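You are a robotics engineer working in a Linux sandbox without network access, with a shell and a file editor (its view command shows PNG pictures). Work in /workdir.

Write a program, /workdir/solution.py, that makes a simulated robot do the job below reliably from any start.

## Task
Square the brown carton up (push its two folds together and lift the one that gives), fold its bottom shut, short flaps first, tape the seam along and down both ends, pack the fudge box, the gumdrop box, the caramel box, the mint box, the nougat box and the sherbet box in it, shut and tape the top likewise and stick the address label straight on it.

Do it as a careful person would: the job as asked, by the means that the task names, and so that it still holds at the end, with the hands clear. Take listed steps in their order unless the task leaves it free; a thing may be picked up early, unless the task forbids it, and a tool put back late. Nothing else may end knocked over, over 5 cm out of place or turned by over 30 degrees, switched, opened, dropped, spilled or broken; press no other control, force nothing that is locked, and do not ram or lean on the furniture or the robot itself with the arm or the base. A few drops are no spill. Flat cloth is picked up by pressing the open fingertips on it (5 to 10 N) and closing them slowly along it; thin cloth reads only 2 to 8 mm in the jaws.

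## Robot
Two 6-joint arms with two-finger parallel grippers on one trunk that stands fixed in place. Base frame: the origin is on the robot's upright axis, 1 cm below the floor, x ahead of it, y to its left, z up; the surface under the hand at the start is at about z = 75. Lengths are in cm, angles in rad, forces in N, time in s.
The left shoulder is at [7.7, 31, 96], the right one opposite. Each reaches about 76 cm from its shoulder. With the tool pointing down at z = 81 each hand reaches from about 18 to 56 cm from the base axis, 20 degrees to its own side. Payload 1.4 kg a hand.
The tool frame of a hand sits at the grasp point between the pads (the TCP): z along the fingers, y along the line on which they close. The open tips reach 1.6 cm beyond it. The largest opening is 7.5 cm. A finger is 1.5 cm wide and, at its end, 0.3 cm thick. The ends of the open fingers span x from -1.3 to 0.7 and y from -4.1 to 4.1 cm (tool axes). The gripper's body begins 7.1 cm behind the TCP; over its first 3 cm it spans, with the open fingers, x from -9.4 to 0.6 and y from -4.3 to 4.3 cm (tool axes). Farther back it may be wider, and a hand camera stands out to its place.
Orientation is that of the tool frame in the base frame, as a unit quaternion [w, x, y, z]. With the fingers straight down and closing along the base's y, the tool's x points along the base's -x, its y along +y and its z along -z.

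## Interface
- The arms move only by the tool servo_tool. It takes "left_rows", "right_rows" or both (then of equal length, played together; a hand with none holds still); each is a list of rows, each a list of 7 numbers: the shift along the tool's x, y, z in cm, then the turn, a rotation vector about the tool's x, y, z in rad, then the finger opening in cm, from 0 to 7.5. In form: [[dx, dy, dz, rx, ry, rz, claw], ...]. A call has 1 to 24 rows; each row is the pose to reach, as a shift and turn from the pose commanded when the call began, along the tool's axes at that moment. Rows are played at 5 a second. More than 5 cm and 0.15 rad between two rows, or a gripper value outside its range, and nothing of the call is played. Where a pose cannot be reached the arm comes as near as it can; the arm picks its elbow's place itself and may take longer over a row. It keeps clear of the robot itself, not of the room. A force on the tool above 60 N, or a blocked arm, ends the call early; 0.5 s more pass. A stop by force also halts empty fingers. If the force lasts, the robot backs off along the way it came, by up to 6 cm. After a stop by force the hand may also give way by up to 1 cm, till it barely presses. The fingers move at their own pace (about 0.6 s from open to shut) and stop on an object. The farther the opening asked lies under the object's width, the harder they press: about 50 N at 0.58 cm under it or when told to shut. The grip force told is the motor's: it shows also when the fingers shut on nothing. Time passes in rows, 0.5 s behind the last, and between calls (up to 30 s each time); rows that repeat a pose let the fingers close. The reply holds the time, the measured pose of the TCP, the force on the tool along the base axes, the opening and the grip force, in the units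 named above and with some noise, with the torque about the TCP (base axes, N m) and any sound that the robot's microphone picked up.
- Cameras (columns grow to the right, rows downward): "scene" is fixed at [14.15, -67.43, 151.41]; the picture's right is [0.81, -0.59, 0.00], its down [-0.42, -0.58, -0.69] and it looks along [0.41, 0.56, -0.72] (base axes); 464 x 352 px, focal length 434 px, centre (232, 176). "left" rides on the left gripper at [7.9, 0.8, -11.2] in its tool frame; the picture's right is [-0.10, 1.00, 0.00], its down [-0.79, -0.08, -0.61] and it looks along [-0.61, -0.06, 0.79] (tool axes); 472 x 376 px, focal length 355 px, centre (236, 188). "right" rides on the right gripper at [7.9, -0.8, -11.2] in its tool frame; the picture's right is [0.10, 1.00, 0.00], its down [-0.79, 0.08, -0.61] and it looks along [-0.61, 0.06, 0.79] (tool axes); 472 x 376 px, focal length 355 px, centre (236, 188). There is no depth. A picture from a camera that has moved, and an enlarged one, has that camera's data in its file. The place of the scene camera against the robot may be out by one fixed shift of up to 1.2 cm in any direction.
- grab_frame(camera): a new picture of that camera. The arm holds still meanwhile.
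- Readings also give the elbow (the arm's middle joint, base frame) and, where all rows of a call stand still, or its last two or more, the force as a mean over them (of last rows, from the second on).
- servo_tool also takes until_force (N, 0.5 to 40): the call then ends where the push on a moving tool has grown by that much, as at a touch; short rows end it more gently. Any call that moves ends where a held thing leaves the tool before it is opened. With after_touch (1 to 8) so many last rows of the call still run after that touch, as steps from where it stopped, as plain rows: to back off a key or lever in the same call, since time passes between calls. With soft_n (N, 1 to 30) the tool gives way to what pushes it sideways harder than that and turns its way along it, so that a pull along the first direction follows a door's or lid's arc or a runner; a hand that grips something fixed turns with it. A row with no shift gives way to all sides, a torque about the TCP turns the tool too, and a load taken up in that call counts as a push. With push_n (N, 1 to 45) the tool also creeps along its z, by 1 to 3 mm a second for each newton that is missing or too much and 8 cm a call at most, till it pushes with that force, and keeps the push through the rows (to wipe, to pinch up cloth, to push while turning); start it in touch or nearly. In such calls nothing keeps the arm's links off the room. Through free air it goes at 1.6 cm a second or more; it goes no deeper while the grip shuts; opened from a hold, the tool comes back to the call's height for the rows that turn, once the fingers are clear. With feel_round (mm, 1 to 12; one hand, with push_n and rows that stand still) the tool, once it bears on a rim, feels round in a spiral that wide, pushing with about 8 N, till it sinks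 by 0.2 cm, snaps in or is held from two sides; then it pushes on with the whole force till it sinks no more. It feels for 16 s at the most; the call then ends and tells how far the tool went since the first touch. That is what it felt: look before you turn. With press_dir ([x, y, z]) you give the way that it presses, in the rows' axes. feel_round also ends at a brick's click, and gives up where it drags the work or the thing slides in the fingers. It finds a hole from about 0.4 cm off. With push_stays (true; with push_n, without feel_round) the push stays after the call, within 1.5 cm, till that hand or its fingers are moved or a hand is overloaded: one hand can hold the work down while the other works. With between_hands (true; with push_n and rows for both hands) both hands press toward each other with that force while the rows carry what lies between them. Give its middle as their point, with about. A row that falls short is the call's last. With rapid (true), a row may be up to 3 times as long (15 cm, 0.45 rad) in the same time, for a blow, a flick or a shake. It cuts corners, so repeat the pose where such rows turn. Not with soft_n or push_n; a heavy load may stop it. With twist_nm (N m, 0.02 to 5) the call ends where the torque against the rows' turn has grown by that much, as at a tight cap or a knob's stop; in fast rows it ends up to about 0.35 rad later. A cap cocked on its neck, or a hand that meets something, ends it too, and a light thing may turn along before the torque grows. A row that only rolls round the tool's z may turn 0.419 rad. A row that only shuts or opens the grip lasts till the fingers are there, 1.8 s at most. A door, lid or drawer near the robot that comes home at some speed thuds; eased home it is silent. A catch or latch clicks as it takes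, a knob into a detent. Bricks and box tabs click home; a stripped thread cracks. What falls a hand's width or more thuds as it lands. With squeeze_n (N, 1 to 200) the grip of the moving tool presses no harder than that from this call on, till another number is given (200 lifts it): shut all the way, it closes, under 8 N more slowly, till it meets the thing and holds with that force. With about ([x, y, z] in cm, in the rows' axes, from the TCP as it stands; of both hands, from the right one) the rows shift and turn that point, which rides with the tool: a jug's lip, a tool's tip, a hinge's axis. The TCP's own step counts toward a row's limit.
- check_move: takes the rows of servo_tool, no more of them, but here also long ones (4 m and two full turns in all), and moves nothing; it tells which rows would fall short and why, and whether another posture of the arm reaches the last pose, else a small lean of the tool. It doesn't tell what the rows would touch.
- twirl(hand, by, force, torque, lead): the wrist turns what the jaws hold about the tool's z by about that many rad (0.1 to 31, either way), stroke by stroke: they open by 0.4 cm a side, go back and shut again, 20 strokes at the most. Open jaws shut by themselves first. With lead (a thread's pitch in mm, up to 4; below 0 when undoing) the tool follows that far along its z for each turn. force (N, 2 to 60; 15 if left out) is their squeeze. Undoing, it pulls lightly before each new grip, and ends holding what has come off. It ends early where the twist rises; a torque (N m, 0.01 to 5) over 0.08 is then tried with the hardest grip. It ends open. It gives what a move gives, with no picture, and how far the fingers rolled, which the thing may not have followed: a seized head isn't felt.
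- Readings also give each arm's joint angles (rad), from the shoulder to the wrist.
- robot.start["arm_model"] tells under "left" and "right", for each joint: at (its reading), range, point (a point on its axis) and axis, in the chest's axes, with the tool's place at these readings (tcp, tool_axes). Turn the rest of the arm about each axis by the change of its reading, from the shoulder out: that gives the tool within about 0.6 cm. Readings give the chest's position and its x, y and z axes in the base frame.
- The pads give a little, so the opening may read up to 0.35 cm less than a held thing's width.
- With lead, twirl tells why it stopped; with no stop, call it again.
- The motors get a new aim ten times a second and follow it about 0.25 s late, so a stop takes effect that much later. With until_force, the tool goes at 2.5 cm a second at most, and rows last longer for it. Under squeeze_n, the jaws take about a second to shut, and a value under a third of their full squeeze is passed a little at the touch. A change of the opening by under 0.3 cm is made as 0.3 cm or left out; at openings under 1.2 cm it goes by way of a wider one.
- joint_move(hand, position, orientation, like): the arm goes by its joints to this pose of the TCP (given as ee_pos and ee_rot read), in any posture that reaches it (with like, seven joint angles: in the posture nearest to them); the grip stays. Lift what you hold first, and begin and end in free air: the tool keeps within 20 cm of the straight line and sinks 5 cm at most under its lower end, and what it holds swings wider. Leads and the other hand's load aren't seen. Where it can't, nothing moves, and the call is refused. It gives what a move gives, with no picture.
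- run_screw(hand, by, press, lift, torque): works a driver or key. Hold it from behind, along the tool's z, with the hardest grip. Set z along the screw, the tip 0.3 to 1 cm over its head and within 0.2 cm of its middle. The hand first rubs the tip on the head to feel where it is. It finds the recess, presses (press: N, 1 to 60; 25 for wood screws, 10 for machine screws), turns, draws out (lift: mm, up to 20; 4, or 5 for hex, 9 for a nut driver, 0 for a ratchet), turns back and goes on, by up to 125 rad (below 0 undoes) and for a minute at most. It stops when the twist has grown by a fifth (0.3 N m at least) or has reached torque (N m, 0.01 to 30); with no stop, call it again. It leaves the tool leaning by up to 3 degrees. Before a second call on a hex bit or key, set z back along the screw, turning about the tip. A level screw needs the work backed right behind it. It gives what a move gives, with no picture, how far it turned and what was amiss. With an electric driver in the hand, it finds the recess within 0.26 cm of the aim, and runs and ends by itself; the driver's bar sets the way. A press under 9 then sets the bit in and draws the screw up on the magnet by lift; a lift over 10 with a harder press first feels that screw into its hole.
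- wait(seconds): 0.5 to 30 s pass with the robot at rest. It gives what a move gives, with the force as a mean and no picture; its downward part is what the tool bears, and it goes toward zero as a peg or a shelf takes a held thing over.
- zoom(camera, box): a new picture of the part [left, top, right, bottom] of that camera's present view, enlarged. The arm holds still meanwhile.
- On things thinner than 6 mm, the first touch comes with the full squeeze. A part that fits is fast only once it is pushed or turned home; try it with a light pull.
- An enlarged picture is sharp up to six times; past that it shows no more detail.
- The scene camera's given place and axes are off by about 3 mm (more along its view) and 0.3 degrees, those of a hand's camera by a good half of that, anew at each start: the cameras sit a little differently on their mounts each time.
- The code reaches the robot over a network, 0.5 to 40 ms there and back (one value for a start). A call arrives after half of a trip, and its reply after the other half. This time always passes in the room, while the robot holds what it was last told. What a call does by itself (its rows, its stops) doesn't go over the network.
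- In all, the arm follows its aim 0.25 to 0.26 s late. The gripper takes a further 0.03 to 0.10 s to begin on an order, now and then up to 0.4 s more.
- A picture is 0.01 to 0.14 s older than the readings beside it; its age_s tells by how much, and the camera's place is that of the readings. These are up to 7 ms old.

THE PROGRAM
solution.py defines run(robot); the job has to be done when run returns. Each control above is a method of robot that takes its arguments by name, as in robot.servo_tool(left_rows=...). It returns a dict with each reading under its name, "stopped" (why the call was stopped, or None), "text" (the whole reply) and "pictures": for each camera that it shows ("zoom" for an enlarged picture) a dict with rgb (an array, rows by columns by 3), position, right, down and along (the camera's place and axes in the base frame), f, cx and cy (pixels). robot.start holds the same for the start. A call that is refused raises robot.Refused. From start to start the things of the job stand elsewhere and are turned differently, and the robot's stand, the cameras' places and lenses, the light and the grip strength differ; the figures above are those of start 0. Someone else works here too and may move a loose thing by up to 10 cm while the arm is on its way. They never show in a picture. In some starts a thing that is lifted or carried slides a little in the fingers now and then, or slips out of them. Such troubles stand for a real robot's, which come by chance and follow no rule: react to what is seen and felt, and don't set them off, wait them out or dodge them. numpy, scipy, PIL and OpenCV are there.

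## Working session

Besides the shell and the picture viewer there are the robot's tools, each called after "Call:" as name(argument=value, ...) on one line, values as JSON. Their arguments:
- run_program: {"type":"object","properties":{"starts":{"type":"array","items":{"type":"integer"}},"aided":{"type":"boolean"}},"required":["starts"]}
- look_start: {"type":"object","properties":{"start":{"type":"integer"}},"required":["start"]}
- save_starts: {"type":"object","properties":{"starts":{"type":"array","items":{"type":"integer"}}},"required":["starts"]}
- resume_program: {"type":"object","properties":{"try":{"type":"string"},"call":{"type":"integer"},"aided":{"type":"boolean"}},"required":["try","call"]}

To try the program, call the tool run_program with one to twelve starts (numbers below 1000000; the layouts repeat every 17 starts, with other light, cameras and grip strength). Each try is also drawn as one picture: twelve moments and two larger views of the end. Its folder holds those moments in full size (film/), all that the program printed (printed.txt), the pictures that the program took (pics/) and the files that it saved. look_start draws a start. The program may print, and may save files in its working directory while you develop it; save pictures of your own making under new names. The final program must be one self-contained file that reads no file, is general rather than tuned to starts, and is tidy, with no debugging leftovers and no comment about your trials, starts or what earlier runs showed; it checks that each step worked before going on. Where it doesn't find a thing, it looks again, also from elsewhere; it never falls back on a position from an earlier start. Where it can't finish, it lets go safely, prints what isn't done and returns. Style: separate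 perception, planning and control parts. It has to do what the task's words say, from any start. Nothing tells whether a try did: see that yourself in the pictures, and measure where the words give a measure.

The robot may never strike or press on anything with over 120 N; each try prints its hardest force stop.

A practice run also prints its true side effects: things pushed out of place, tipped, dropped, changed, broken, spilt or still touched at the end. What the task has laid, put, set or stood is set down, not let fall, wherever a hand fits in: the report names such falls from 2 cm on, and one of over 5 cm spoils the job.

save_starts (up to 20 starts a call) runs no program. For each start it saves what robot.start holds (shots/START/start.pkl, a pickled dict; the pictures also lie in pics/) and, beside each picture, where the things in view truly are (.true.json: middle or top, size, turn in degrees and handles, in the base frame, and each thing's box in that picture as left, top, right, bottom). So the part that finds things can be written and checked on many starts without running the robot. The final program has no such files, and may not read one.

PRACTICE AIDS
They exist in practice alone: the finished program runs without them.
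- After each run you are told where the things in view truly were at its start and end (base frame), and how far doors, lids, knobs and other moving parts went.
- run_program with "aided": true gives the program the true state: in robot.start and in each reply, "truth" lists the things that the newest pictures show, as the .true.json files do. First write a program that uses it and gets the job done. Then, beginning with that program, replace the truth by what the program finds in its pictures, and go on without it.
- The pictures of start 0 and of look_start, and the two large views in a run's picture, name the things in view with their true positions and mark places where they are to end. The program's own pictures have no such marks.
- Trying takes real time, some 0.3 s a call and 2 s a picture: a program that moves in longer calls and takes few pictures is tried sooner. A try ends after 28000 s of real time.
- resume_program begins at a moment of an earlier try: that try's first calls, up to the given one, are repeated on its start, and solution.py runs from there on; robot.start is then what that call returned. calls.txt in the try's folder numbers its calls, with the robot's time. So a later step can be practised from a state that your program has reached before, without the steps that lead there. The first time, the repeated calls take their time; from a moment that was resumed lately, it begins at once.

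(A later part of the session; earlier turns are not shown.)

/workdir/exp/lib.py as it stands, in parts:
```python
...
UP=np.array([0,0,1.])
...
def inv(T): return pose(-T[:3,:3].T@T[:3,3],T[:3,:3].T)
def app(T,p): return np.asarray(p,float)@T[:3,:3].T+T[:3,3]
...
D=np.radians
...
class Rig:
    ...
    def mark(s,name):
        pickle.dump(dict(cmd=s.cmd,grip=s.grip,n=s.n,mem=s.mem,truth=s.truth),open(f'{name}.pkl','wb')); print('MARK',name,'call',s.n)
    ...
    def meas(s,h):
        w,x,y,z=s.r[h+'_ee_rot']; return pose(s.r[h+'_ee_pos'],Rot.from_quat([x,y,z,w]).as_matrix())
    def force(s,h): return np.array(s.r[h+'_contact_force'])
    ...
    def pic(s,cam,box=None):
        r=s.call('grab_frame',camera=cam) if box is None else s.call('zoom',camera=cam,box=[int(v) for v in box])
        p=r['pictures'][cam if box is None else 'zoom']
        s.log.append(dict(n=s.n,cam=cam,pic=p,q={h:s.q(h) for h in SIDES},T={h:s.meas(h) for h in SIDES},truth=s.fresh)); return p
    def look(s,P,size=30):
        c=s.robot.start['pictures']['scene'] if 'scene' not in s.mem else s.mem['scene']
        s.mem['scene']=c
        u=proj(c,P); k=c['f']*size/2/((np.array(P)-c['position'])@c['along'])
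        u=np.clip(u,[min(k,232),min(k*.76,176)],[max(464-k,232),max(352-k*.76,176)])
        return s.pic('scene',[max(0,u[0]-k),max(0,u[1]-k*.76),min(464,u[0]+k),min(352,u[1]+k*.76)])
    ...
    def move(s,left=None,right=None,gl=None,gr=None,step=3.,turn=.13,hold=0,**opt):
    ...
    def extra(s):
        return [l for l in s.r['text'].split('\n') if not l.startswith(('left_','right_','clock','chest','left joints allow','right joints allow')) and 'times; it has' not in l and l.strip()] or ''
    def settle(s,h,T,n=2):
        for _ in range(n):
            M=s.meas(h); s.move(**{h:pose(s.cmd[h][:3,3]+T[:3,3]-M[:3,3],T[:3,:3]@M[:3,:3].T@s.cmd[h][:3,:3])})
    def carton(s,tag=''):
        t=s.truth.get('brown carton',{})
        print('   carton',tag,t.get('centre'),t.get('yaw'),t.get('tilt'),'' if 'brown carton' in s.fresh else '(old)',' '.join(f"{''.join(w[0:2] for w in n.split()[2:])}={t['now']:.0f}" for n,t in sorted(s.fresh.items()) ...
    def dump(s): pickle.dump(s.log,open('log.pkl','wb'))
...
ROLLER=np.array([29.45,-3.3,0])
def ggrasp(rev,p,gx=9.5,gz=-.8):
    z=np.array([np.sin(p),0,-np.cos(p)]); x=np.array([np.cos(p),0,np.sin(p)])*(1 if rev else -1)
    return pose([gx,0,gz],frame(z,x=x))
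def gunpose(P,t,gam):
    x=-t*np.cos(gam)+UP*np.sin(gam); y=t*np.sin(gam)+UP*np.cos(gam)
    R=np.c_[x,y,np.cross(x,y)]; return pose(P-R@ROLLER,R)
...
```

Call:
resume_program(try="013_start13", call=50, aided=true)

```text
start 13: the program ran to its end; ended at 72 s after 8 calls; force stops 0; side effects: parcel gun is still touched; picture: runs/015_start13/film.png
truly, at the start (base frame, cm): brown carton middle [40.6, -4.5, 73.3], turned -95.0 degrees; fudge box middle [58.2, 24.9, 74.7], turned 73.0 degrees; brown carton inside top [36.2, -4.1, 81.9], turned -95.0 degrees; gumdrop box middle [30.4, 27.7, 74.4], turned 48.0 degrees; caramel box middle [35.7, 16.3, 74.6], turned -63.0 degrees; mint box middle [46.1, 28.1, 74.2], turned 93.0 degrees; nougat box middle [65.1, 12.2, 74.4], turned 136.0 degrees; sherbet box middle [58.8, -7.6, 74.5], turned -169.0 degrees; address label middle [55.5, -41.4, 80.6], turned -95.0 degrees; brown carton left bottom flap middle [32.0, -0.2, 74.0], turned to 0.0 degrees (shut 90.0, open 0.0); brown carton left wall middle [40.9, -1.0, 74.0], turned to 2.0 degrees (shut 90.0, open 0.0); brown carton front bottom flap middle [31.3, -3.7, 73.3], turned to 0.0 degrees (shut 90.0, open 0.0); brown carton back bottom flap middle [29.8, -20.6, 74.2], turned to 0.0 degrees (shut 90.0, open 0.0); brown carton left top flap middle [49.9, -1.7, 74.0], turned to 0.0 degrees (shut 90.0, open 0.0); brown carton right bottom flap middle [29.9, -24.1, 73.6], turned to -0.0 degrees (shut 90.0, open 0.0); brown carton back wall middle [39.2, -21.4, 74.2], turned to 178.0 degrees (shut 90.0, open 0.0)
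truly, at the end (base frame, cm): fudge box middle [58.2, 24.9, 74.7], turned 73.0 degrees; gumdrop box middle [30.4, 27.7, 74.4], turned 48.0 degrees; caramel box middle [35.7, 16.3, 74.6], turned -63.0 degrees; mint box middle [46.1, 28.1, 74.2], turned 93.0 degrees; nougat box middle [65.1, 12.2, 74.4], turned 136.0 degrees; sherbet box middle [58.8, -7.6, 74.5], turned -169.0 degrees; address label middle [59.1, -29.4, 80.6], turned -145.0 degrees; red tape gun middle [36.7, -29.9, 106.0], turned 141.0 degrees; brown carton left bottom flap middle [32.8, 9.5, 82.0], turned to -0.0 degrees (shut 90.0, open 0.0); brown carton right wall middle [39.2, -15.7, 82.0], turned to 90.0 degrees (shut 90.0, open 0.0); brown carton back wall middle [40.5, -3.5, 90.6], turned to 90.0 degrees (shut 90.0, open 0.0); brown carton left wall middle [41.8, 8.6, 82.0], turned to 90.0 degrees (shut 90.0, open 0.0); brown carton right top flap middle [48.1, -16.6, 81.9], turned to -0.0 degrees (shut 90.0, open 0.0); brown carton right bottom flap middle [30.2, -14.7, 81.9], turned to -0.0 degrees (shut 90.0, open 0.0); brown carton back top flap middle [49.8, -4.5, 90.6], turned to -0.0 degrees (shut 90.0, open 0.0); brown carton back bottom flap middle [31.2, -2.5, 90.6], turned to -0.0 degrees (shut 90.0, open 0.0)
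truly, parts that move: brown carton left bottom flap turns from 90 (shut) to 0 (open) degrees: 0 at the start, 0 to 0 on the way, -0 at the end; brown carton left wall turns from 90 (shut) to 0 (open) degrees: 2 at the start, 2 to 90 on the way, 90 at the end; brown carton front bottom flap turns from 90 (shut) to 0 (open) degrees: 0 at the start, 0 to 0 on the way, 0 at the end; brown carton back bottom flap turns from 90 (shut) to 0 (open) degrees: 0 at the start, 0 to 0 on the way, -0 at the end; brown carton left top flap turns from 90 (shut) to 0 (open) degrees: 0 at the start, 0 to 0 on the way, -0 at the end; brown carton right bottom flap turns from 90 (shut) to 0 (open) degrees: -0 at the start, -0 to -0 on the way, -0 at the end; brown carton back wall turns from 90 (shut) to 0 (open) degrees: 178 at the start, 90 to 178 on the way, 90 at the end; brown carton right wall turns from 90 (shut) to 0 (open) degrees: 90 at the start, 90 to 90 on the way, 90 at the end
[51]  r at [ 36.26 -41.79  85.57] lag [-0.23 -0.42 -1.64] [-2.   1.3  0.7] F [-0.3  0.5 -5.9] gap 2.2 58.2 
   gun  [36.1, -36.1, 85.8] 76.0 2 [[35.4, -45.6, 86.1]] 
[52]  r at [ 36.32 -41.85  87.57] lag [-0.17 -0.48 -1.64] [-2.   1.4  0.7] F [ 0.4  0.3 -4.8] gap 2.2 58.2 
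   gun  [36.1, -36.1, 87.8] 76.0 2 [[35.5, -45.6, 88.1]] 
[53]  r at [ 36.38 -41.86  89.59] lag [-0.11 -0.49 -1.62] [-2.   1.4  0.7] F [ 1.1 -0.5 -5.8] gap 2.2 57.7 
   gun  [36.2, -36.1, 89.8] 76.0 2 [[35.5, -45.6, 90.1]] 
[54]  r at [ 36.31 -41.89  91.47] lag [-0.18 -0.52 -1.74] [-2.   1.5  0.6] F [ 0.5 -0.1 -5.4] gap 2.2 58.7 
   gun  [36.1, -36.2, 91.7] 76.0 2 [[35.5, -45.7, 92.0]] 
[55]  r at [ 36.42 -41.96  93.36] lag [-0.07 -0.59 -1.85] [-2.1  1.5  0.6] F [ 1.4  0.1 -5.8] gap 2.2 57.8 
   gun  [36.2, -36.3, 93.6] 76.0 2 [[35.6, -45.8, 93.9]] 
[56] hang r at [ 38.14 -28.56 111.58] lag [-0.54 -0.13 -2.61] [-0.3  5.7 -0.6] F [ 1.1 -0.7 -1.9] gap 2.2 58.3 
   gun  [36.7, -29.9, 106.0] 141.0 84 [[37.7, -28.9, 115.3]] 
MARK m4 call 58
```

```bash
cd /workdir; ls; ls exp runs; cat exp/lib.py
```

```text
__pycache__
dry.py
dv.py
exp
mk
mont.py
pics
runs
shots
solution.py
start0
tmp
exp:
e1.py
e2.py
e3.py
e4.py
lib.py

runs:
002_start1
003_start0
004_start1
005_start1
006_start1
007_start0
008_start13
009_start13
010_start13
011_start13
012_start13
013_start13
014_start13
015_start13
import numpy as np, cv2, pickle, json
from scipy.spatial.transform import Rotation as Rot
np.set_printoptions(precision=2, suppress=True, linewidth=160)
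UP=np.array([0,0,1.])
def unit(v):
    v=np.asarray(v,float); return v/np.linalg.norm(v)
def rot(axis,a): return Rot.from_rotvec(unit(axis)*a).as_matrix()
def rx(a): return rot([1,0,0],a)
def ry(a): return rot([0,1,0],a)
def rz(a): return rot([0,0,1],a)
def pose(p,R=None):
    T=np.eye(4); T[:3,3]=p
    if R is not None: T[:3,:3]=R
    return T
def inv(T): return pose(-T[:3,:3].T@T[:3,3],T[:3,:3].T)
def app(T,p): return np.asarray(p,float)@T[:3,:3].T+T[:3,3]
def rotvec(R): return Rot.from_matrix(R).as_rotvec()
def frame(z,x=None,y=None):
    z=unit(z)
    if x is not None:
        x=unit(np.asarray(x,float)-z*(z@x)); y=np.cross(z,x)
    else:
        y=unit(np.asarray(y,float)-z*(z@y)); x=np.cross(y,z)
    return np.c_[x,y,z]
def down(yaw=0.,pitch=0.,side=0.,roll=0.): return rz(yaw)@ry(np.pi-pitch)@rx(side)@rz(roll)
def blend(A,B,t): return pose(A[:3,3]+t*(B[:3,3]-A[:3,3]),A[:3,:3]@Rot.from_rotvec(t*rotvec(A[:3,:3].T@B[:3,:3])).as_matrix())
def shifted(T,d):
    T=T.copy(); T[:3,3]+=d; return T
D=np.radians
LIM=np.array([[-2.58,2.58],[-1.535,2.059],[0.035,3.054],[-1.535,1.535],[-1.535,1.535],[-2.059,2.059]])
TOOL=np.array([4.4,0,16.62])
def fk(side,q):
    b=np.array([6,30. if side=='left' else -30.,96.]); Z=rz(q[0])
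    p2=b+Z@[2,0,0]; p3=p2+Z@ry(q[1])@[0,0,26.4]; p4=p3+Z@ry(q[1]+q[2]-.24)@[0,0,25.22]
    R=Z@ry(q[1]+q[2]+q[3]); w=p4+R@[0,0,7.4]; R=R@rx(q[4])@rz(q[5])
    return pose(w+R@TOOL,R),[p2,p3,p4,w]
def ik(side,T):
    b=np.array([6,30. if side=='left' else -30.,96.]); w=app(T,-TOOL)-b
    yaw=np.arctan2(w[1],w[0]); R=rz(-yaw)@T[:3,:3]
    s=-np.arcsin(np.clip(R[1,2],-1,1)); th=np.arctan2(R[0,2],R[2,2])%(2*np.pi); r=np.arctan2(R[1,0],R[1,1])
    x=np.hypot(w[0],w[1])-2-7.4*np.sin(th); z=w[2]-7.4*np.cos(th); d=np.hypot(x,z)
    c=(d*d-26.4**2-25.22**2)/(2*26.4*25.22); e=np.arccos(np.clip(c,-1,1))
    q2=np.arctan2(x,z)-np.arctan2(25.22*np.sin(e),26.4+25.22*np.cos(e))
    q=np.array([yaw,q2,e+.24,th-q2-e-.24,s,r])
    m=min((q-LIM[:,0]).min(),(LIM[:,1]-q).min(),(51.62-d)/10)
    return q,m
def canon(side,j):
    s=-1 if side=='left' else 1
    return np.array([s*j[0],j[1],j[3],j[4],s*(j[5]-np.pi/2),s*j[6]])
def uncanon(side,q):
    s=-1 if side=='left' else 1
    return [s*q[0],q[1],0.,q[2],q[3],s*q[4]+np.pi/2,s*q[5]]
def proj(c,P):
    d=np.asarray(P,float)-c['position']; z=d@c['along']
    return np.stack([c['cx']+c['f']*(d@c['right'])/z,c['cy']+c['f']*(d@c['down'])/z],-1)
def ray(c,uv):
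    uv=np.asarray(uv,float)
    return c['along']+(uv[...,:1]-c['cx'])/c['f']*c['right']+(uv[...,1:]-c['cy'])/c['f']*c['down']
def onplane(c,uv,z):
    r=ray(c,uv); return c['position']+r*((z-c['position'][2])/r[...,2:])
SIDES=('left','right')
class Rig:
    def __init__(s,robot,state=None):
        s.robot=robot; s.r=dict(robot.start); s.n=0; s.log=[]; s.truth={}; s.take(robot.start)
        s.cmd={h:s.meas(h) for h in SIDES}; s.grip={h:7.5 for h in SIDES}; s.mem={}
        if state:
            S=pickle.load(open(state,'rb')); s.cmd,s.grip,s.n,s.mem=S['cmd'],S['grip'],S['n'],S['mem']; s.truth={**S['truth'],**s.truth}
    def mark(s,name):
        pickle.dump(dict(cmd=s.cmd,grip=s.grip,n=s.n,mem=s.mem,truth=s.truth),open(f'{name}.pkl','wb')); print('MARK',name,'call',s.n)
    def take(s,r):
        s.r.update(r); s.fresh={t['name']:t for t in r.get('truth',[])}; s.truth.update(s.fresh)
    def call(s,name,**k):
        s.n+=1; r=getattr(s.robot,name)(**k); s.take(r); return r
    def meas(s,h):
        w,x,y,z=s.r[h+'_ee_rot']; return pose(s.r[h+'_ee_pos'],Rot.from_quat([x,y,z,w]).as_matrix())
    def force(s,h): return np.array(s.r[h+'_contact_force'])
    def q(s,h): return canon(h,s.r[h+'_joint angles'])
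    def pic(s,cam,box=None):
        r=s.call('grab_frame',camera=cam) if box is None else s.call('zoom',camera=cam,box=[int(v) for v in box])
        p=r['pictures'][cam if box is None else 'zoom']
        s.log.append(dict(n=s.n,cam=cam,pic=p,q={h:s.q(h) for h in SIDES},T={h:s.meas(h) for h in SIDES},truth=s.fresh)); return p
    def look(s,P,size=30):
        c=s.robot.start['pictures']['scene'] if 'scene' not in s.mem else s.mem['scene']
        s.mem['scene']=c
        u=proj(c,P); k=c['f']*size/2/((np.array(P)-c['position'])@c['along'])
        u=np.clip(u,[min(k,232),min(k*.76,176)],[max(464-k,232),max(352-k*.76,176)])
        return s.pic('scene',[max(0,u[0]-k),max(0,u[1]-k*.76),min(464,u[0]+k),min(352,u[1]+k*.76)])
    def jm(s,h,T):
        x,y,z,w=Rot.from_matrix(T[:3,:3]).as_quat(); q,m=ik(h,T)
        if m<0: print('jm: margin',h,m,q)
        r=s.call('joint_move',hand=h,position=T[:3,3].tolist(),orientation=[w,x,y,z],like=[float(v) for v in uncanon(h,q)]); s.cmd[h]=T.copy(); return r
    def move(s,left=None,right=None,gl=None,gr=None,step=3.,turn=.13,hold=0,**opt):
        goal={h:(g if isinstance(g,list) else [g]) for h,g in (('left',left),('right',right)) if g is not None}
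        for h,g in (('left',gl),('right',gr)):
            if g is not None:
                s.grip[h]=g; goal.setdefault(h,[s.cmd[h]]*max([len(v) for v in goal.values()]+[1]))
        path={h:[] for h in goal}; at={h:s.cmd[h] for h in goal}
        for i in range(len(next(iter(goal.values())))):
            n=max(max(np.linalg.norm(goal[h][i][:3,3]-at[h][:3,3])/step,np.linalg.norm(rotvec(at[h][:3,:3].T@goal[h][i][:3,:3]))/turn) for h in goal)
            n=max(1,int(np.ceil(n-1e-6)))
            for h in goal:
                path[h]+=[blend(at[h],goal[h][i],(k+1)/n) for k in range(n)]; at[h]=goal[h][i]
        for h in goal:
            path[h]+=[path[h][-1]]*hold
            m=[ik(h,T) for T in path[h]]; w=min(m,key=lambda a:a[1])
            if w[1]<0: print('move: margin',h,round(w[1],2),w[0])
        N=len(path[h]); size=int(np.ceil(N/np.ceil(N/24)))
        for a in range(0,N,size):
            rows={}
            for h in goal:
                rel=[inv(s.cmd[h])@T for T in path[h][a:a+size]]
                rows[h+'_rows']=[[*map(float,T[:3,3]),*map(float,rotvec(T[:3,:3])),float(s.grip[h])] for T in rel]
            r=s.call('servo_tool',**rows,**opt)
            for h in goal: s.cmd[h]=path[h][a:a+size][-1]
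            if r['stopped']:
                print('STOP',s.n,r['stopped'])
                for h in goal: s.cmd[h]=s.meas(h)
                break
        return r
    def show(s,h,tag=''):
        s.log.append(dict(n=s.n,h=h,cmd=s.cmd[h].copy(),qm=s.q(h),F=s.force(h),M=np.array(s.r[h+'_wrist_torque'])))
        M=s.meas(h); C=s.cmd[h]
        print(f'[{s.n}] {tag} {h[0]} at',M[:3,3],'lag',M[:3,3]-C[:3,3],np.degrees(rotvec(M[:3,:3]@C[:3,:3].T)).round(1),'F',s.force(h),'gap',s.r[h+'_finger_gap'],s.r[h+'_finger_force'],s.extra())
    def extra(s):
        return [l for l in s.r['text'].split('\n') if not l.startswith(('left_','right_','clock','chest','left joints allow','right joints allow')) and 'times; it has' not in l and l.strip()] or ''
    def settle(s,h,T,n=2):
        for _ in range(n):
            M=s.meas(h); s.move(**{h:pose(s.cmd[h][:3,3]+T[:3,3]-M[:3,3],T[:3,:3]@M[:3,:3].T@s.cmd[h][:3,:3])})
    def carton(s,tag=''):
        t=s.truth.get('brown carton',{})
        print('   carton',tag,t.get('centre'),t.get('yaw'),t.get('tilt'),'' if 'brown carton' in s.fresh else '(old)',' '.join(f"{''.join(w[0:2] for w in n.split()[2:])}={t['now']:.0f}" for n,t in sorted(s.fresh.items()) if 'now' in t))
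    def dump(s): pickle.dump(s.log,open('log.pkl','wb'))
def camtool(h):
    s=1 if h=='right' else -1
    A=unit([-.61,.06*s,.79]); Rr=unit([.1*s,1,0]); return pose([7.9,-.8*s,-11.2],np.c_[Rr,np.cross(A,Rr),A])
HAND=np.array([[0,-4,1.6],[0,4,1.6],[-9.4,-5,-7.1],[-9.4,5,-7.1],[.6,5,-7.1],[.6,-5,-7.1],[9.5,0,-10]])
def eye(h,target,dist,az,el,floor=83):
    al=-np.array([np.cos(el)*np.cos(az),np.cos(el)*np.sin(az),np.sin(el)]); C=camtool(h)
    best=(-9,None)
    for r in np.arange(0,360,10):
        T=pose(np.array(target)-al*dist,frame(al,x=[1,0,.01])@rz(D(r)))@inv(C)@pose([0,0,0])
        T=pose(np.array(target)-al*dist,frame(al,x=[1,0,.01])@rz(D(r))@rx(D(-12)))@inv(C)
        m=ik(h,T)[1]
        if app(T,HAND)[:,2].min()>floor and m>best[0]: best=(m,T)
    return best
def zoomat(g,h,P,half=70):
    C=g.meas(h)@camtool(h); p=app(inv(C),P); u=np.array([236,188])+354.6*p[:2]/p[2]
    u=np.clip(u,[half,half*.8],[472-half,376-half*.8])
    return g.pic(h,[u[0]-half,u[1]-half*.8,u[0]+half,u[1]+half*.8])

KP=np.array([80,80,80,10,10,10.])
def jac(h,q):
    T=fk(h,q)[0]; J=np.zeros((6,6))
    for i in range(6):
        d=np.zeros(6); d[i]=1e-5; U=fk(h,q+d)[0]; J[:3,i]=(U[:3,3]-T[:3,3])/1e-3; J[3:,i]=rotvec(U[:3,:3]@T[:3,:3].T)/1e-5
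    return J
def press(h,T,F,at=(0,0,1.6)):
    """command that makes the hand, held at T, push with F"""
    q=ik(h,T)[0]; F=np.asarray(F,float); w=np.r_[F,np.cross(T[:3,:3]@at,F)/100]
    return fk(h,q+jac(h,q).T@w/KP)[0]
ROLLER=np.array([29.45,-3.3,0])
def ggrasp(rev,p,gx=9.5,gz=-.8):
    z=np.array([np.sin(p),0,-np.cos(p)]); x=np.array([np.cos(p),0,np.sin(p)])*(1 if rev else -1)
    return pose([gx,0,gz],frame(z,x=x))
def gunpose(P,t,gam):
    x=-t*np.cos(gam)+UP*np.sin(gam); y=t*np.sin(gam)+UP*np.cos(gam)
    R=np.c_[x,y,np.cross(x,y)]; return pose(P-R@ROLLER,R)
def guntruth(g):
    t=g.truth['red tape gun']; return pose(t['centre'],rz(D(t['yaw'])))@pose([-15.35,-1.69,0])
def gunshow(g,tag=''):
    t=g.truth['red tape gun']; print('   gun',tag,t['centre'],t['yaw'],t['tilt'],t['handles'],'' if 'red tape gun' in g.fresh else '(old)')
```

```bash
cd /workdir; cat exp/e2.py; echo ------; cat exp/e3.py; echo ------; cat exp/e4.py; cat mk; cat dry.py
```

```text
def run(robot):
    g=Rig(robot)
    t=g.truth['brown carton']; zt=t['foot_top_z'][0]; a=D(t['yaw']); ex=np.array([np.cos(a),np.sin(a),0]); ef=np.cross(UP,ex)
    c=np.array([*t['centre'][:2],zt]); A=c-12*ex; H=c+12*ex; yaw=a+np.pi/2
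    def tip(p,lean,pitch=D(15)):  # lean>0: tip points toward +ex
        R=rot(ef,-lean)@down(yaw,pitch); return pose(p,R)@pose([0.3,0,-1.6])
    g.move(gl=0,gr=0)
    g.jm('left',tip(A-2*ex+6*UP,D(10))); g.jm('right',tip(H+19.5*ex+6*UP,D(15)))
    g.move(left=tip(A-2*ex-.8*UP,D(10)),right=tip(H+19.5*ex-.5*UP,D(15)),step=1.5)
    def st(th,F,leanA=10,leanB=15,low=0.5,Fz=0):
        B=H+(17*np.cos(D(th))+.6)*ex+(17*np.sin(D(th))-low)*UP; d=unit(B-A)
        g.move(left=press('left',tip(A-.3*ex-.6*UP,D(leanA)),F*d[0]*0+F*ex-2*UP),right=press('right',tip(B,D(leanB)),-F*d-Fz*UP),step=1.5)
        print(th,F,'L',g.meas('left')[:3,3],g.force('left'),'R',g.meas('right')[:3,3],g.force('right'),end=''); g.carton()
        return g.truth['brown carton left wall']['now']
    st(0,4)
    for th,F in [(0,8),(8,8),(15,10),(15,13),(15,16),(15,19),(15,22),(15,25)]:
        if st(th,F)>5: break
    st(25,6)
    g.mark('m1'); g.look(c+8*ex+5*UP,60)
    for th in range(40,91,10): st(th,3,max(10,th-40)*.8,15+(th-20)*.1,low=1+(th-20)/35)
    g.look(c+8*ex+5*UP,60)
    g.mark('m2')
    g.move(left=shifted(g.cmd['left'],[0,6,6])); g.jm('left',pose([30,35,98],down())); g.carton('left off')
    for th in range(100,171,10):
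        B=H+(17*np.cos(D(th))+.6)*ex+(17*np.sin(D(th))-2)*UP
        g.move(right=tip(B,D(22)),step=1.5); g.show('right',th); g.carton()
    g.look(c+8*ex+5*UP,60)
    g.dump()
------
def run(robot):
    g=Rig(robot,'/workdir/runs/010_start13/m2.pkl')
    zt=73.1; a=D(-96); ex=np.array([np.cos(a),np.sin(a),0]); ef=np.cross(UP,ex)
    c=np.array([40.5,-4.,zt]); A=c-12*ex; H=c+12*ex; yaw=a+np.pi/2
    def tip(p,lean,pitch=D(15)):  # lean>0: tip points toward +ex
        R=rot(ef,-lean)@down(yaw,pitch); return pose(p,R)@pose([0.3,0,-1.6])
    g.move(left=shifted(g.cmd['left'],[0,6,6])); g.jm('left',pose([30,35,98],down())); g.pic('scene')
    B=lambda th,up=0:tip(H+(17*np.cos(D(th))+.6)*ex+(17*np.sin(D(th))-2+up)*UP,D(22))
    top=lambda th,up=0:tip(H+(17*np.cos(D(th))-2.5)*ex+(17*np.sin(D(th))+.6+up)*UP,D(10))
    g.move(right=[B(t) for t in range(100,141,10)],step=1.5)
    for w in (5,25,0.5):
        g.call('wait',seconds=w); g.carton('135')
        g.move(right=[B(t,1) for t in range(130,89,-10)]+[B(80,4)],step=1.5)
        g.call('wait',seconds=2); g.carton(f'free after {w}')
        if w==.5: break
        th=g.truth['brown carton right wall']['now']
        g.move(right=[top(th,4),top(th,-1)],step=1.5)
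        g.move(right=[top(t,-1) for t in np.linspace(th,137,8)],step=1.5)
    g.mark('m3')
    # flap: back bottom flap
    th=D(g.truth['brown carton right wall']['now']); c=np.array(g.truth['brown carton']['centre']); K=c+17*np.cos(th)*ex+(17*np.sin(th)+.15)*UP-5.05*ef
    g.jm('left',tip(K+5*ef-5*ex+4*UP,0,D(25))); g.move(left=tip(K+5*ef-5*ex-.8*UP,0,D(25)),step=1); g.show('left'); g.carton()
    F=lambda b,r=5.5:tip(K+4*ex+r*(-np.cos(D(b))*ef-np.sin(D(b))*UP)+.5*(np.cos(D(b))*UP-np.sin(D(b))*ef),D(-10),D(min(60,b*.5)))
    g.move(right=F(-40),step=2)
    for mx in (45,90,135):
        g.move(right=[F(b) for b in range(-10,mx+1,15)]+[F(mx)],step=1.5); g.show('right',mx); g.carton(); g.look(c+8*UP,50)
        g.move(right=[F(b) for b in range(mx,-31,-15)],step=1.5); g.call('wait',seconds=1); g.carton('released')
    g.dump()
------
def run(robot):
    g=Rig(robot,'/workdir/runs/013_start13/m3.pkl')
    zt=73.1; a=D(-96); ex=np.array([np.cos(a),np.sin(a),0]); ef=np.cross(UP,ex)
    c=np.array([40.5,-3.5,zt]); G=ggrasp(1,D(15),10)
    T=gunpose(c+20*ex+22*UP,-ex,D(-95))@G
    for i in range(5):
        g.move(right=shifted(g.cmd['right'],2*UP),step=1); g.show('right'); gunshow(g)
    g.jm('right',T); g.show('right','hang'); g.pic('right'); gunshow(g); g.look(c+15*ex+25*UP,70)
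    g.mark('m4')
    g.dump()
#!/bin/bash
cat /workdir/exp/lib.py "$@" > /workdir/solution.py; python3 -m py_compile /workdir/solution.py
"""dry run of solution.py against a kinematic mock: python3 dry.py START"""
import sys,pickle,json,runpy,numpy as np,os
from scipy.spatial.transform import Rotation as Rot
os.makedirs('/workdir/tmp/dry',exist_ok=True); 
s=sys.argv[1]; st=pickle.load(open(f'/workdir/shots/{s}/start.pkl','rb'))
T={}
for c in ['scene','left','right']:
    for t in json.load(open(f'/workdir/shots/{s}/pics/000_{c}.true.json'))['things']: T[t['name']]=t
st['truth']=list(T.values())
class R:
    class Refused(Exception): pass
    start=st
    def __init__(s): s.r=dict(st)
    def __getattr__(s,n):
        def f(**k):
            r=s.r
            if n=='joint_move': r[k['hand']+'_ee_pos']=k['position']; r[k['hand']+'_ee_rot']=k['orientation']
            if n=='servo_tool':
                for h in ('left','right'):
                    if h+'_rows' in k:
                        a=np.array(k[h+'_rows']); assert len(a)<=24
                        w,x,y,z=r[h+'_ee_rot']; Q=Rot.from_quat([x,y,z,w])
                        r[h+'_ee_pos']=(np.array(r[h+'_ee_pos'])+Q.apply(a[-1,:3])).tolist(); x,y,z,w=(Q*Rot.from_rotvec(a[-1,3:6])).as_quat(); r[h+'_ee_rot']=[w,x,y,z]
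            r['pictures']={**st['pictures'],'zoom':st['pictures']['scene']}
            return dict(r)
        return f
m=runpy.run_path('/workdir/solution.py'); os.chdir('/workdir/tmp/dry'); m['run'](R())
```

View /workdir/start0/pics/000_scene.png

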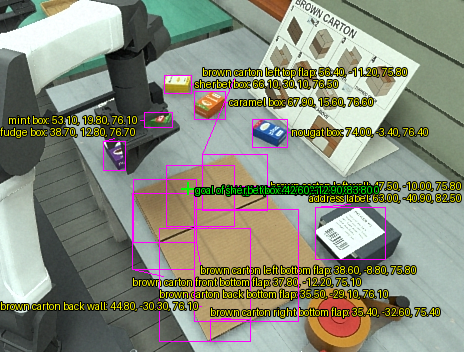

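```bash
cd /workdir; ls runs/015_start13 runs/015_start13/pics runs/015_start13/film; cat shots/13/pics/000_scene.true.json | head -c 5000; ls pics
```

```text
runs/015_start13:
calls.txt
film
film.png
log.pkl
m4.pkl
pics
printed.txt
solution.py

runs/015_start13/film:
00_36s.png
01_42s.png
02_42s.png
03_49s.png
04_55s.png
05_55s.png
06_60s.png
07_60s.png
08_66s.png
09_72s.png
10_72s.png
11_72s.png

runs/015_start13/pics:
064_right.json
064_right.png
072_right.json
072_right.png
073_zoom.json
073_zoom.png
{"time_s": 0.0, "things": [{"name": "brown carton", "centre": [40.6, -4.5, 73.3], "size": [24.0, 10.1, 0.4], "yaw": -95.0, "tilt": 0, "foot_top_z": [73.1, 73.4]}, {"name": "fudge box", "centre": [58.2, 24.9, 74.7], "size": [5.0, 7.7, 3.3], "yaw": 73.0, "tilt": 0, "foot_top_z": [73.1, 76.4], "box": [195, 148, 220, 165]}, {"name": "brown carton inside", "top": [36.2, -4.1, 81.9], "size": [22.8, 15.8], "yaw": -95.0}, {"name": "gumdrop box", "centre": [30.4, 27.7, 74.4], "size": [4.8, 7.5, 2.7], "yaw": 48.0, "tilt": 0, "foot_top_z": [73.1, 75.8], "box": [110, 164, 139, 182]}, {"name": "caramel box", "centre": [35.7, 16.3, 74.6], "size": [4.8, 7.2, 3.1], "yaw": -63.0, "tilt": 0, "foot_top_z": [73.1, 76.2], "box": [138, 173, 167, 196]}, {"name": "mint box", "centre": [46.1, 28.1, 74.2], "size": [4.3, 6.8, 2.1], "yaw": 93.0, "tilt": 0, "foot_top_z": [73.1, 75.2], "box": [158, 154, 182, 170]}, {"name": "nougat box", "centre": [65.1, 12.2, 74.4], "size": [4.2, 7.7, 2.7], "yaw": 136.0, "tilt": 0, "foot_top_z": [73.1, 75.8], "box": [235, 159, 253, 178]}, {"name": "sherbet box", "centre": [58.8, -7.6, 74.5], "size": [4.6, 7.0, 2.9], "yaw": -169.0, "tilt": 0, "foot_top_z": [73.1, 76.0], "box": [245, 191, 274, 215]}, {"name": "address label", "centre": [55.5, -41.4, 80.6], "size": [7.6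, 11.4, 0.0], "yaw": -95.0, "tilt": 0, "foot_top_z": [80.5, 80.7], "box": [296, 241, 358, 275]}, {"name": "brown carton left bottom flap", "centre": [32.0, -0.2, 74.0], "handles": [[28.3, -2.6, 74.0]], "moves": "turns", "axis": [-0.09, -1.0, 0.03], "pivot": [36.3, -0.6, 74.0], "now": 0.0, "shut_open": [90.0, 0.0], "box": [138, 200, 186, 237]}, {"name": "brown carton left wall", "centre": [40.9, -1.0, 74.0], "moves": "turns", "axis": [-1.0, 0.09, 0.0], "pivot": [40.2, -9.4, 74.1], "now": 2.0, "shut_open": [90.0, 0.0], "box": [167, 192, 219, 229]}, {"name": "brown carton front bottom flap", "centre": [31.3, -3.7, 73.3], "handles": [[28.1, 0.5, 73.3]], "moves": "turns", "axis": [0.09, 1.0, 0.0], "pivot": [35.6, -4.0, 73.3], "now": 0.0, "shut_open": [90.0, 0.0], "box": [137, 207, 184, 257]}, {"name": "brown carton back bottom flap", "centre": [29.8, -20.6, 74.2], "handles": [[26.0, -24.2, 74.2]], "moves": "turns", "axis": [-0.09, -1.0, 0.0], "pivot": [34.1, -21.0, 74.2], "now": 0.0, "shut_open": [90.0, 0.0], "box": [153, 230, 219, 300]}, {"name": "brown carton left top flap", "centre": [49.9, -1.7, 74.0], "handles": [[53.4, -2.0, 74.0]], "moves": "turns", "axis": [0.09, 1.0, -0.03], "pivot": [45.6, -1.4, 74.0], "now": 0.0, "shut_open": [90.0, 0.0], "box": [198, 187, 248, 221]}, {"name": "brown carton right bottom flap", "centre": [29.9, -24.1, 73.6], "handles": [[26.7, -21.1, 73.5]], "moves": "turns", "axis": [0.09, 1.0, -0.03], "pivot": [34.2, -24.5, 73.6], "now": -0.0, "shut_open": [90.0, 0.0], "box": [183, 289, 219, 300]}, {"name": "brown carton back wall", "centre": [39.2, -21.4, 74.2], "moves": "turns", "axis": [-1.0, 0.09, 0.0], "pivot": [38.2, -33.4, 74.1], "now": 178.0, "shut_open": [90.0, 0.0], "box": [185, 221, 261, 290]}]}
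```

View /workdir/runs/015_start13/film.png

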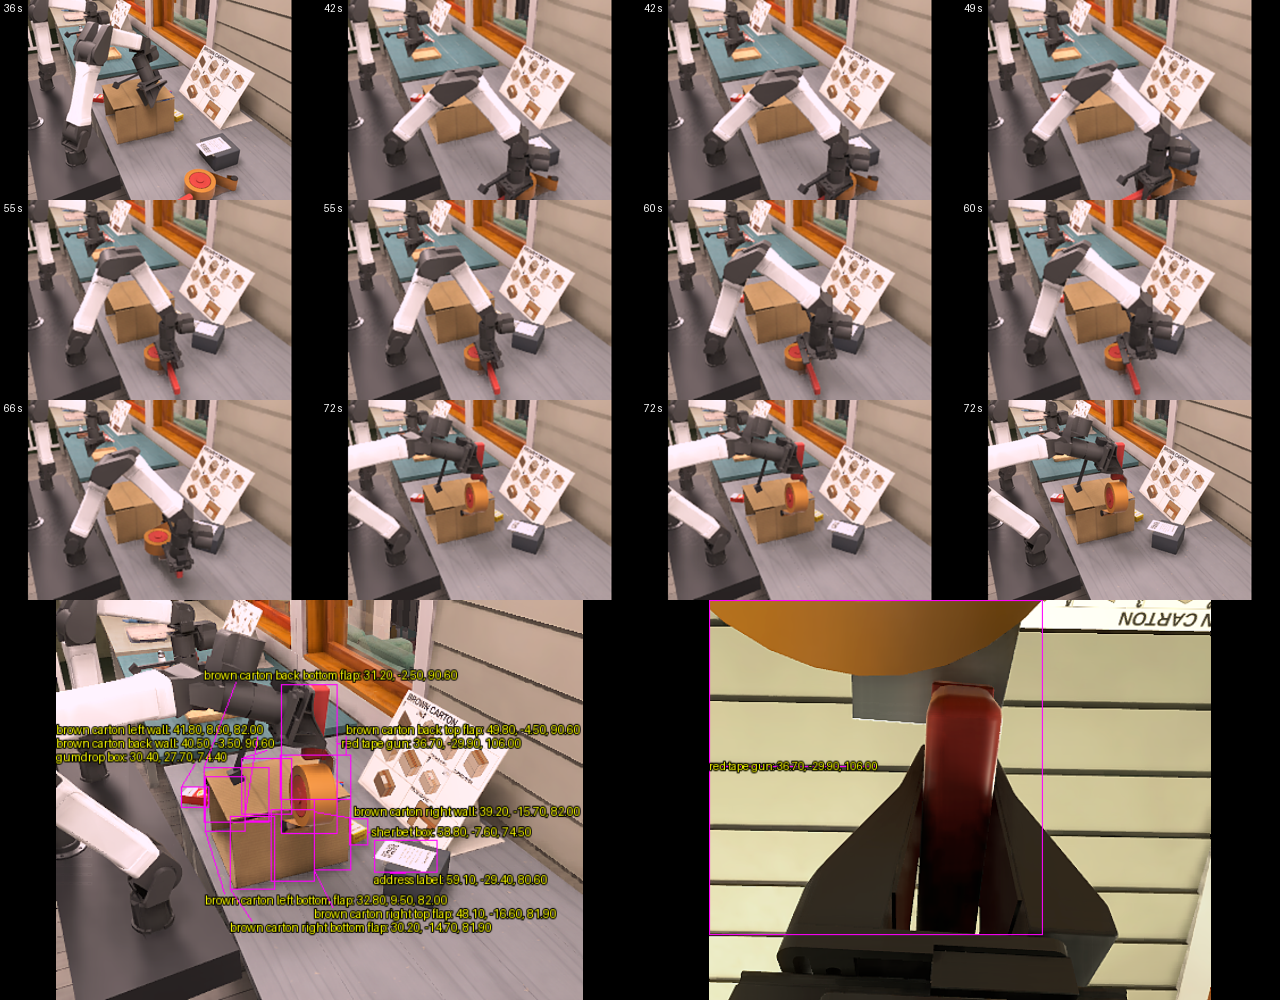

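View /workdir/runs/015_start13/pics/073_zoom.png

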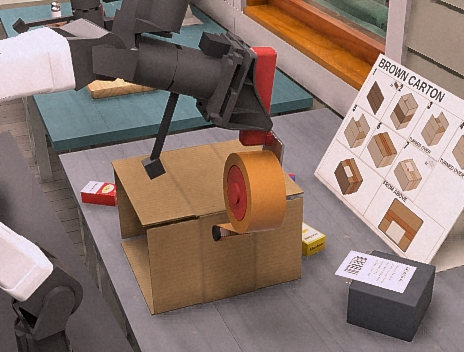

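```bash
cd /workdir; cat > exp/e5.py <<'EOF'
def run(robot):
    g=Rig(robot,'/workdir/runs/015_start13/m4.pkl')
    zt=73.1; a=D(-96); ex=np.array([np.cos(a),np.sin(a),0]); ef=np.cross(UP,ex)
    c=np.array([40.5,-3.5,zt]); G=ggrasp(1,D(15),10)
    def gun(): return g.meas('right')@inv(G)
    def rep(tag):
        P=app(gun(),ROLLER)-c; t=g.truth['red tape gun']
        print(tag,'roller',np.array([P@ex,P@ef,P[2]]),'err',(np.array(t['centre'])-app(gun(),[15.35,1.69,0])).round(1),'F',g.force('right').round(0),g.extra(),end=''); g.carton()
    g.pic('scene'); rep('0'); print(list(g.fresh))
    W=lambda s,z,gam=-90: gunpose(c+s*ex+z*UP,-ex,D(gam))@G
    T=W(8,23); g.move(right=T); g.settle('right',T,2); off=inv(T)@g.cmd['right']; g.look(c+17*UP,45); rep('above')
    for z in (21,20,19,18,17):
        g.move(right=W(8,z)@off,step=1); rep(z)
    g.look(c+17*UP+6*ex,25)
    for s in (5,2,-2):
        g.move(right=W(s,17)@off,step=1); rep(s)
    g.look(c+17*UP,35); print(list(g.fresh))
    g.mark('m5')
    g.move(right=W(-4,23)@off,step=1); rep('up'); g.look(c+17*UP,45)
    g.move(right=W(-10,23)@off,step=1); rep('on'); g.look(c+17*UP,45)
    g.dump()
EOF
./mk exp/e5.py; python3 dry.py 13 2>&1 | grep -i margin
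```

```text
move: margin right -0.19 [-0.02  0.31  1.92 -1.73  0.23 -0.01]
move: margin right -0.09 [-0.03  0.26  1.88 -1.62  0.22 -0.  ]
```

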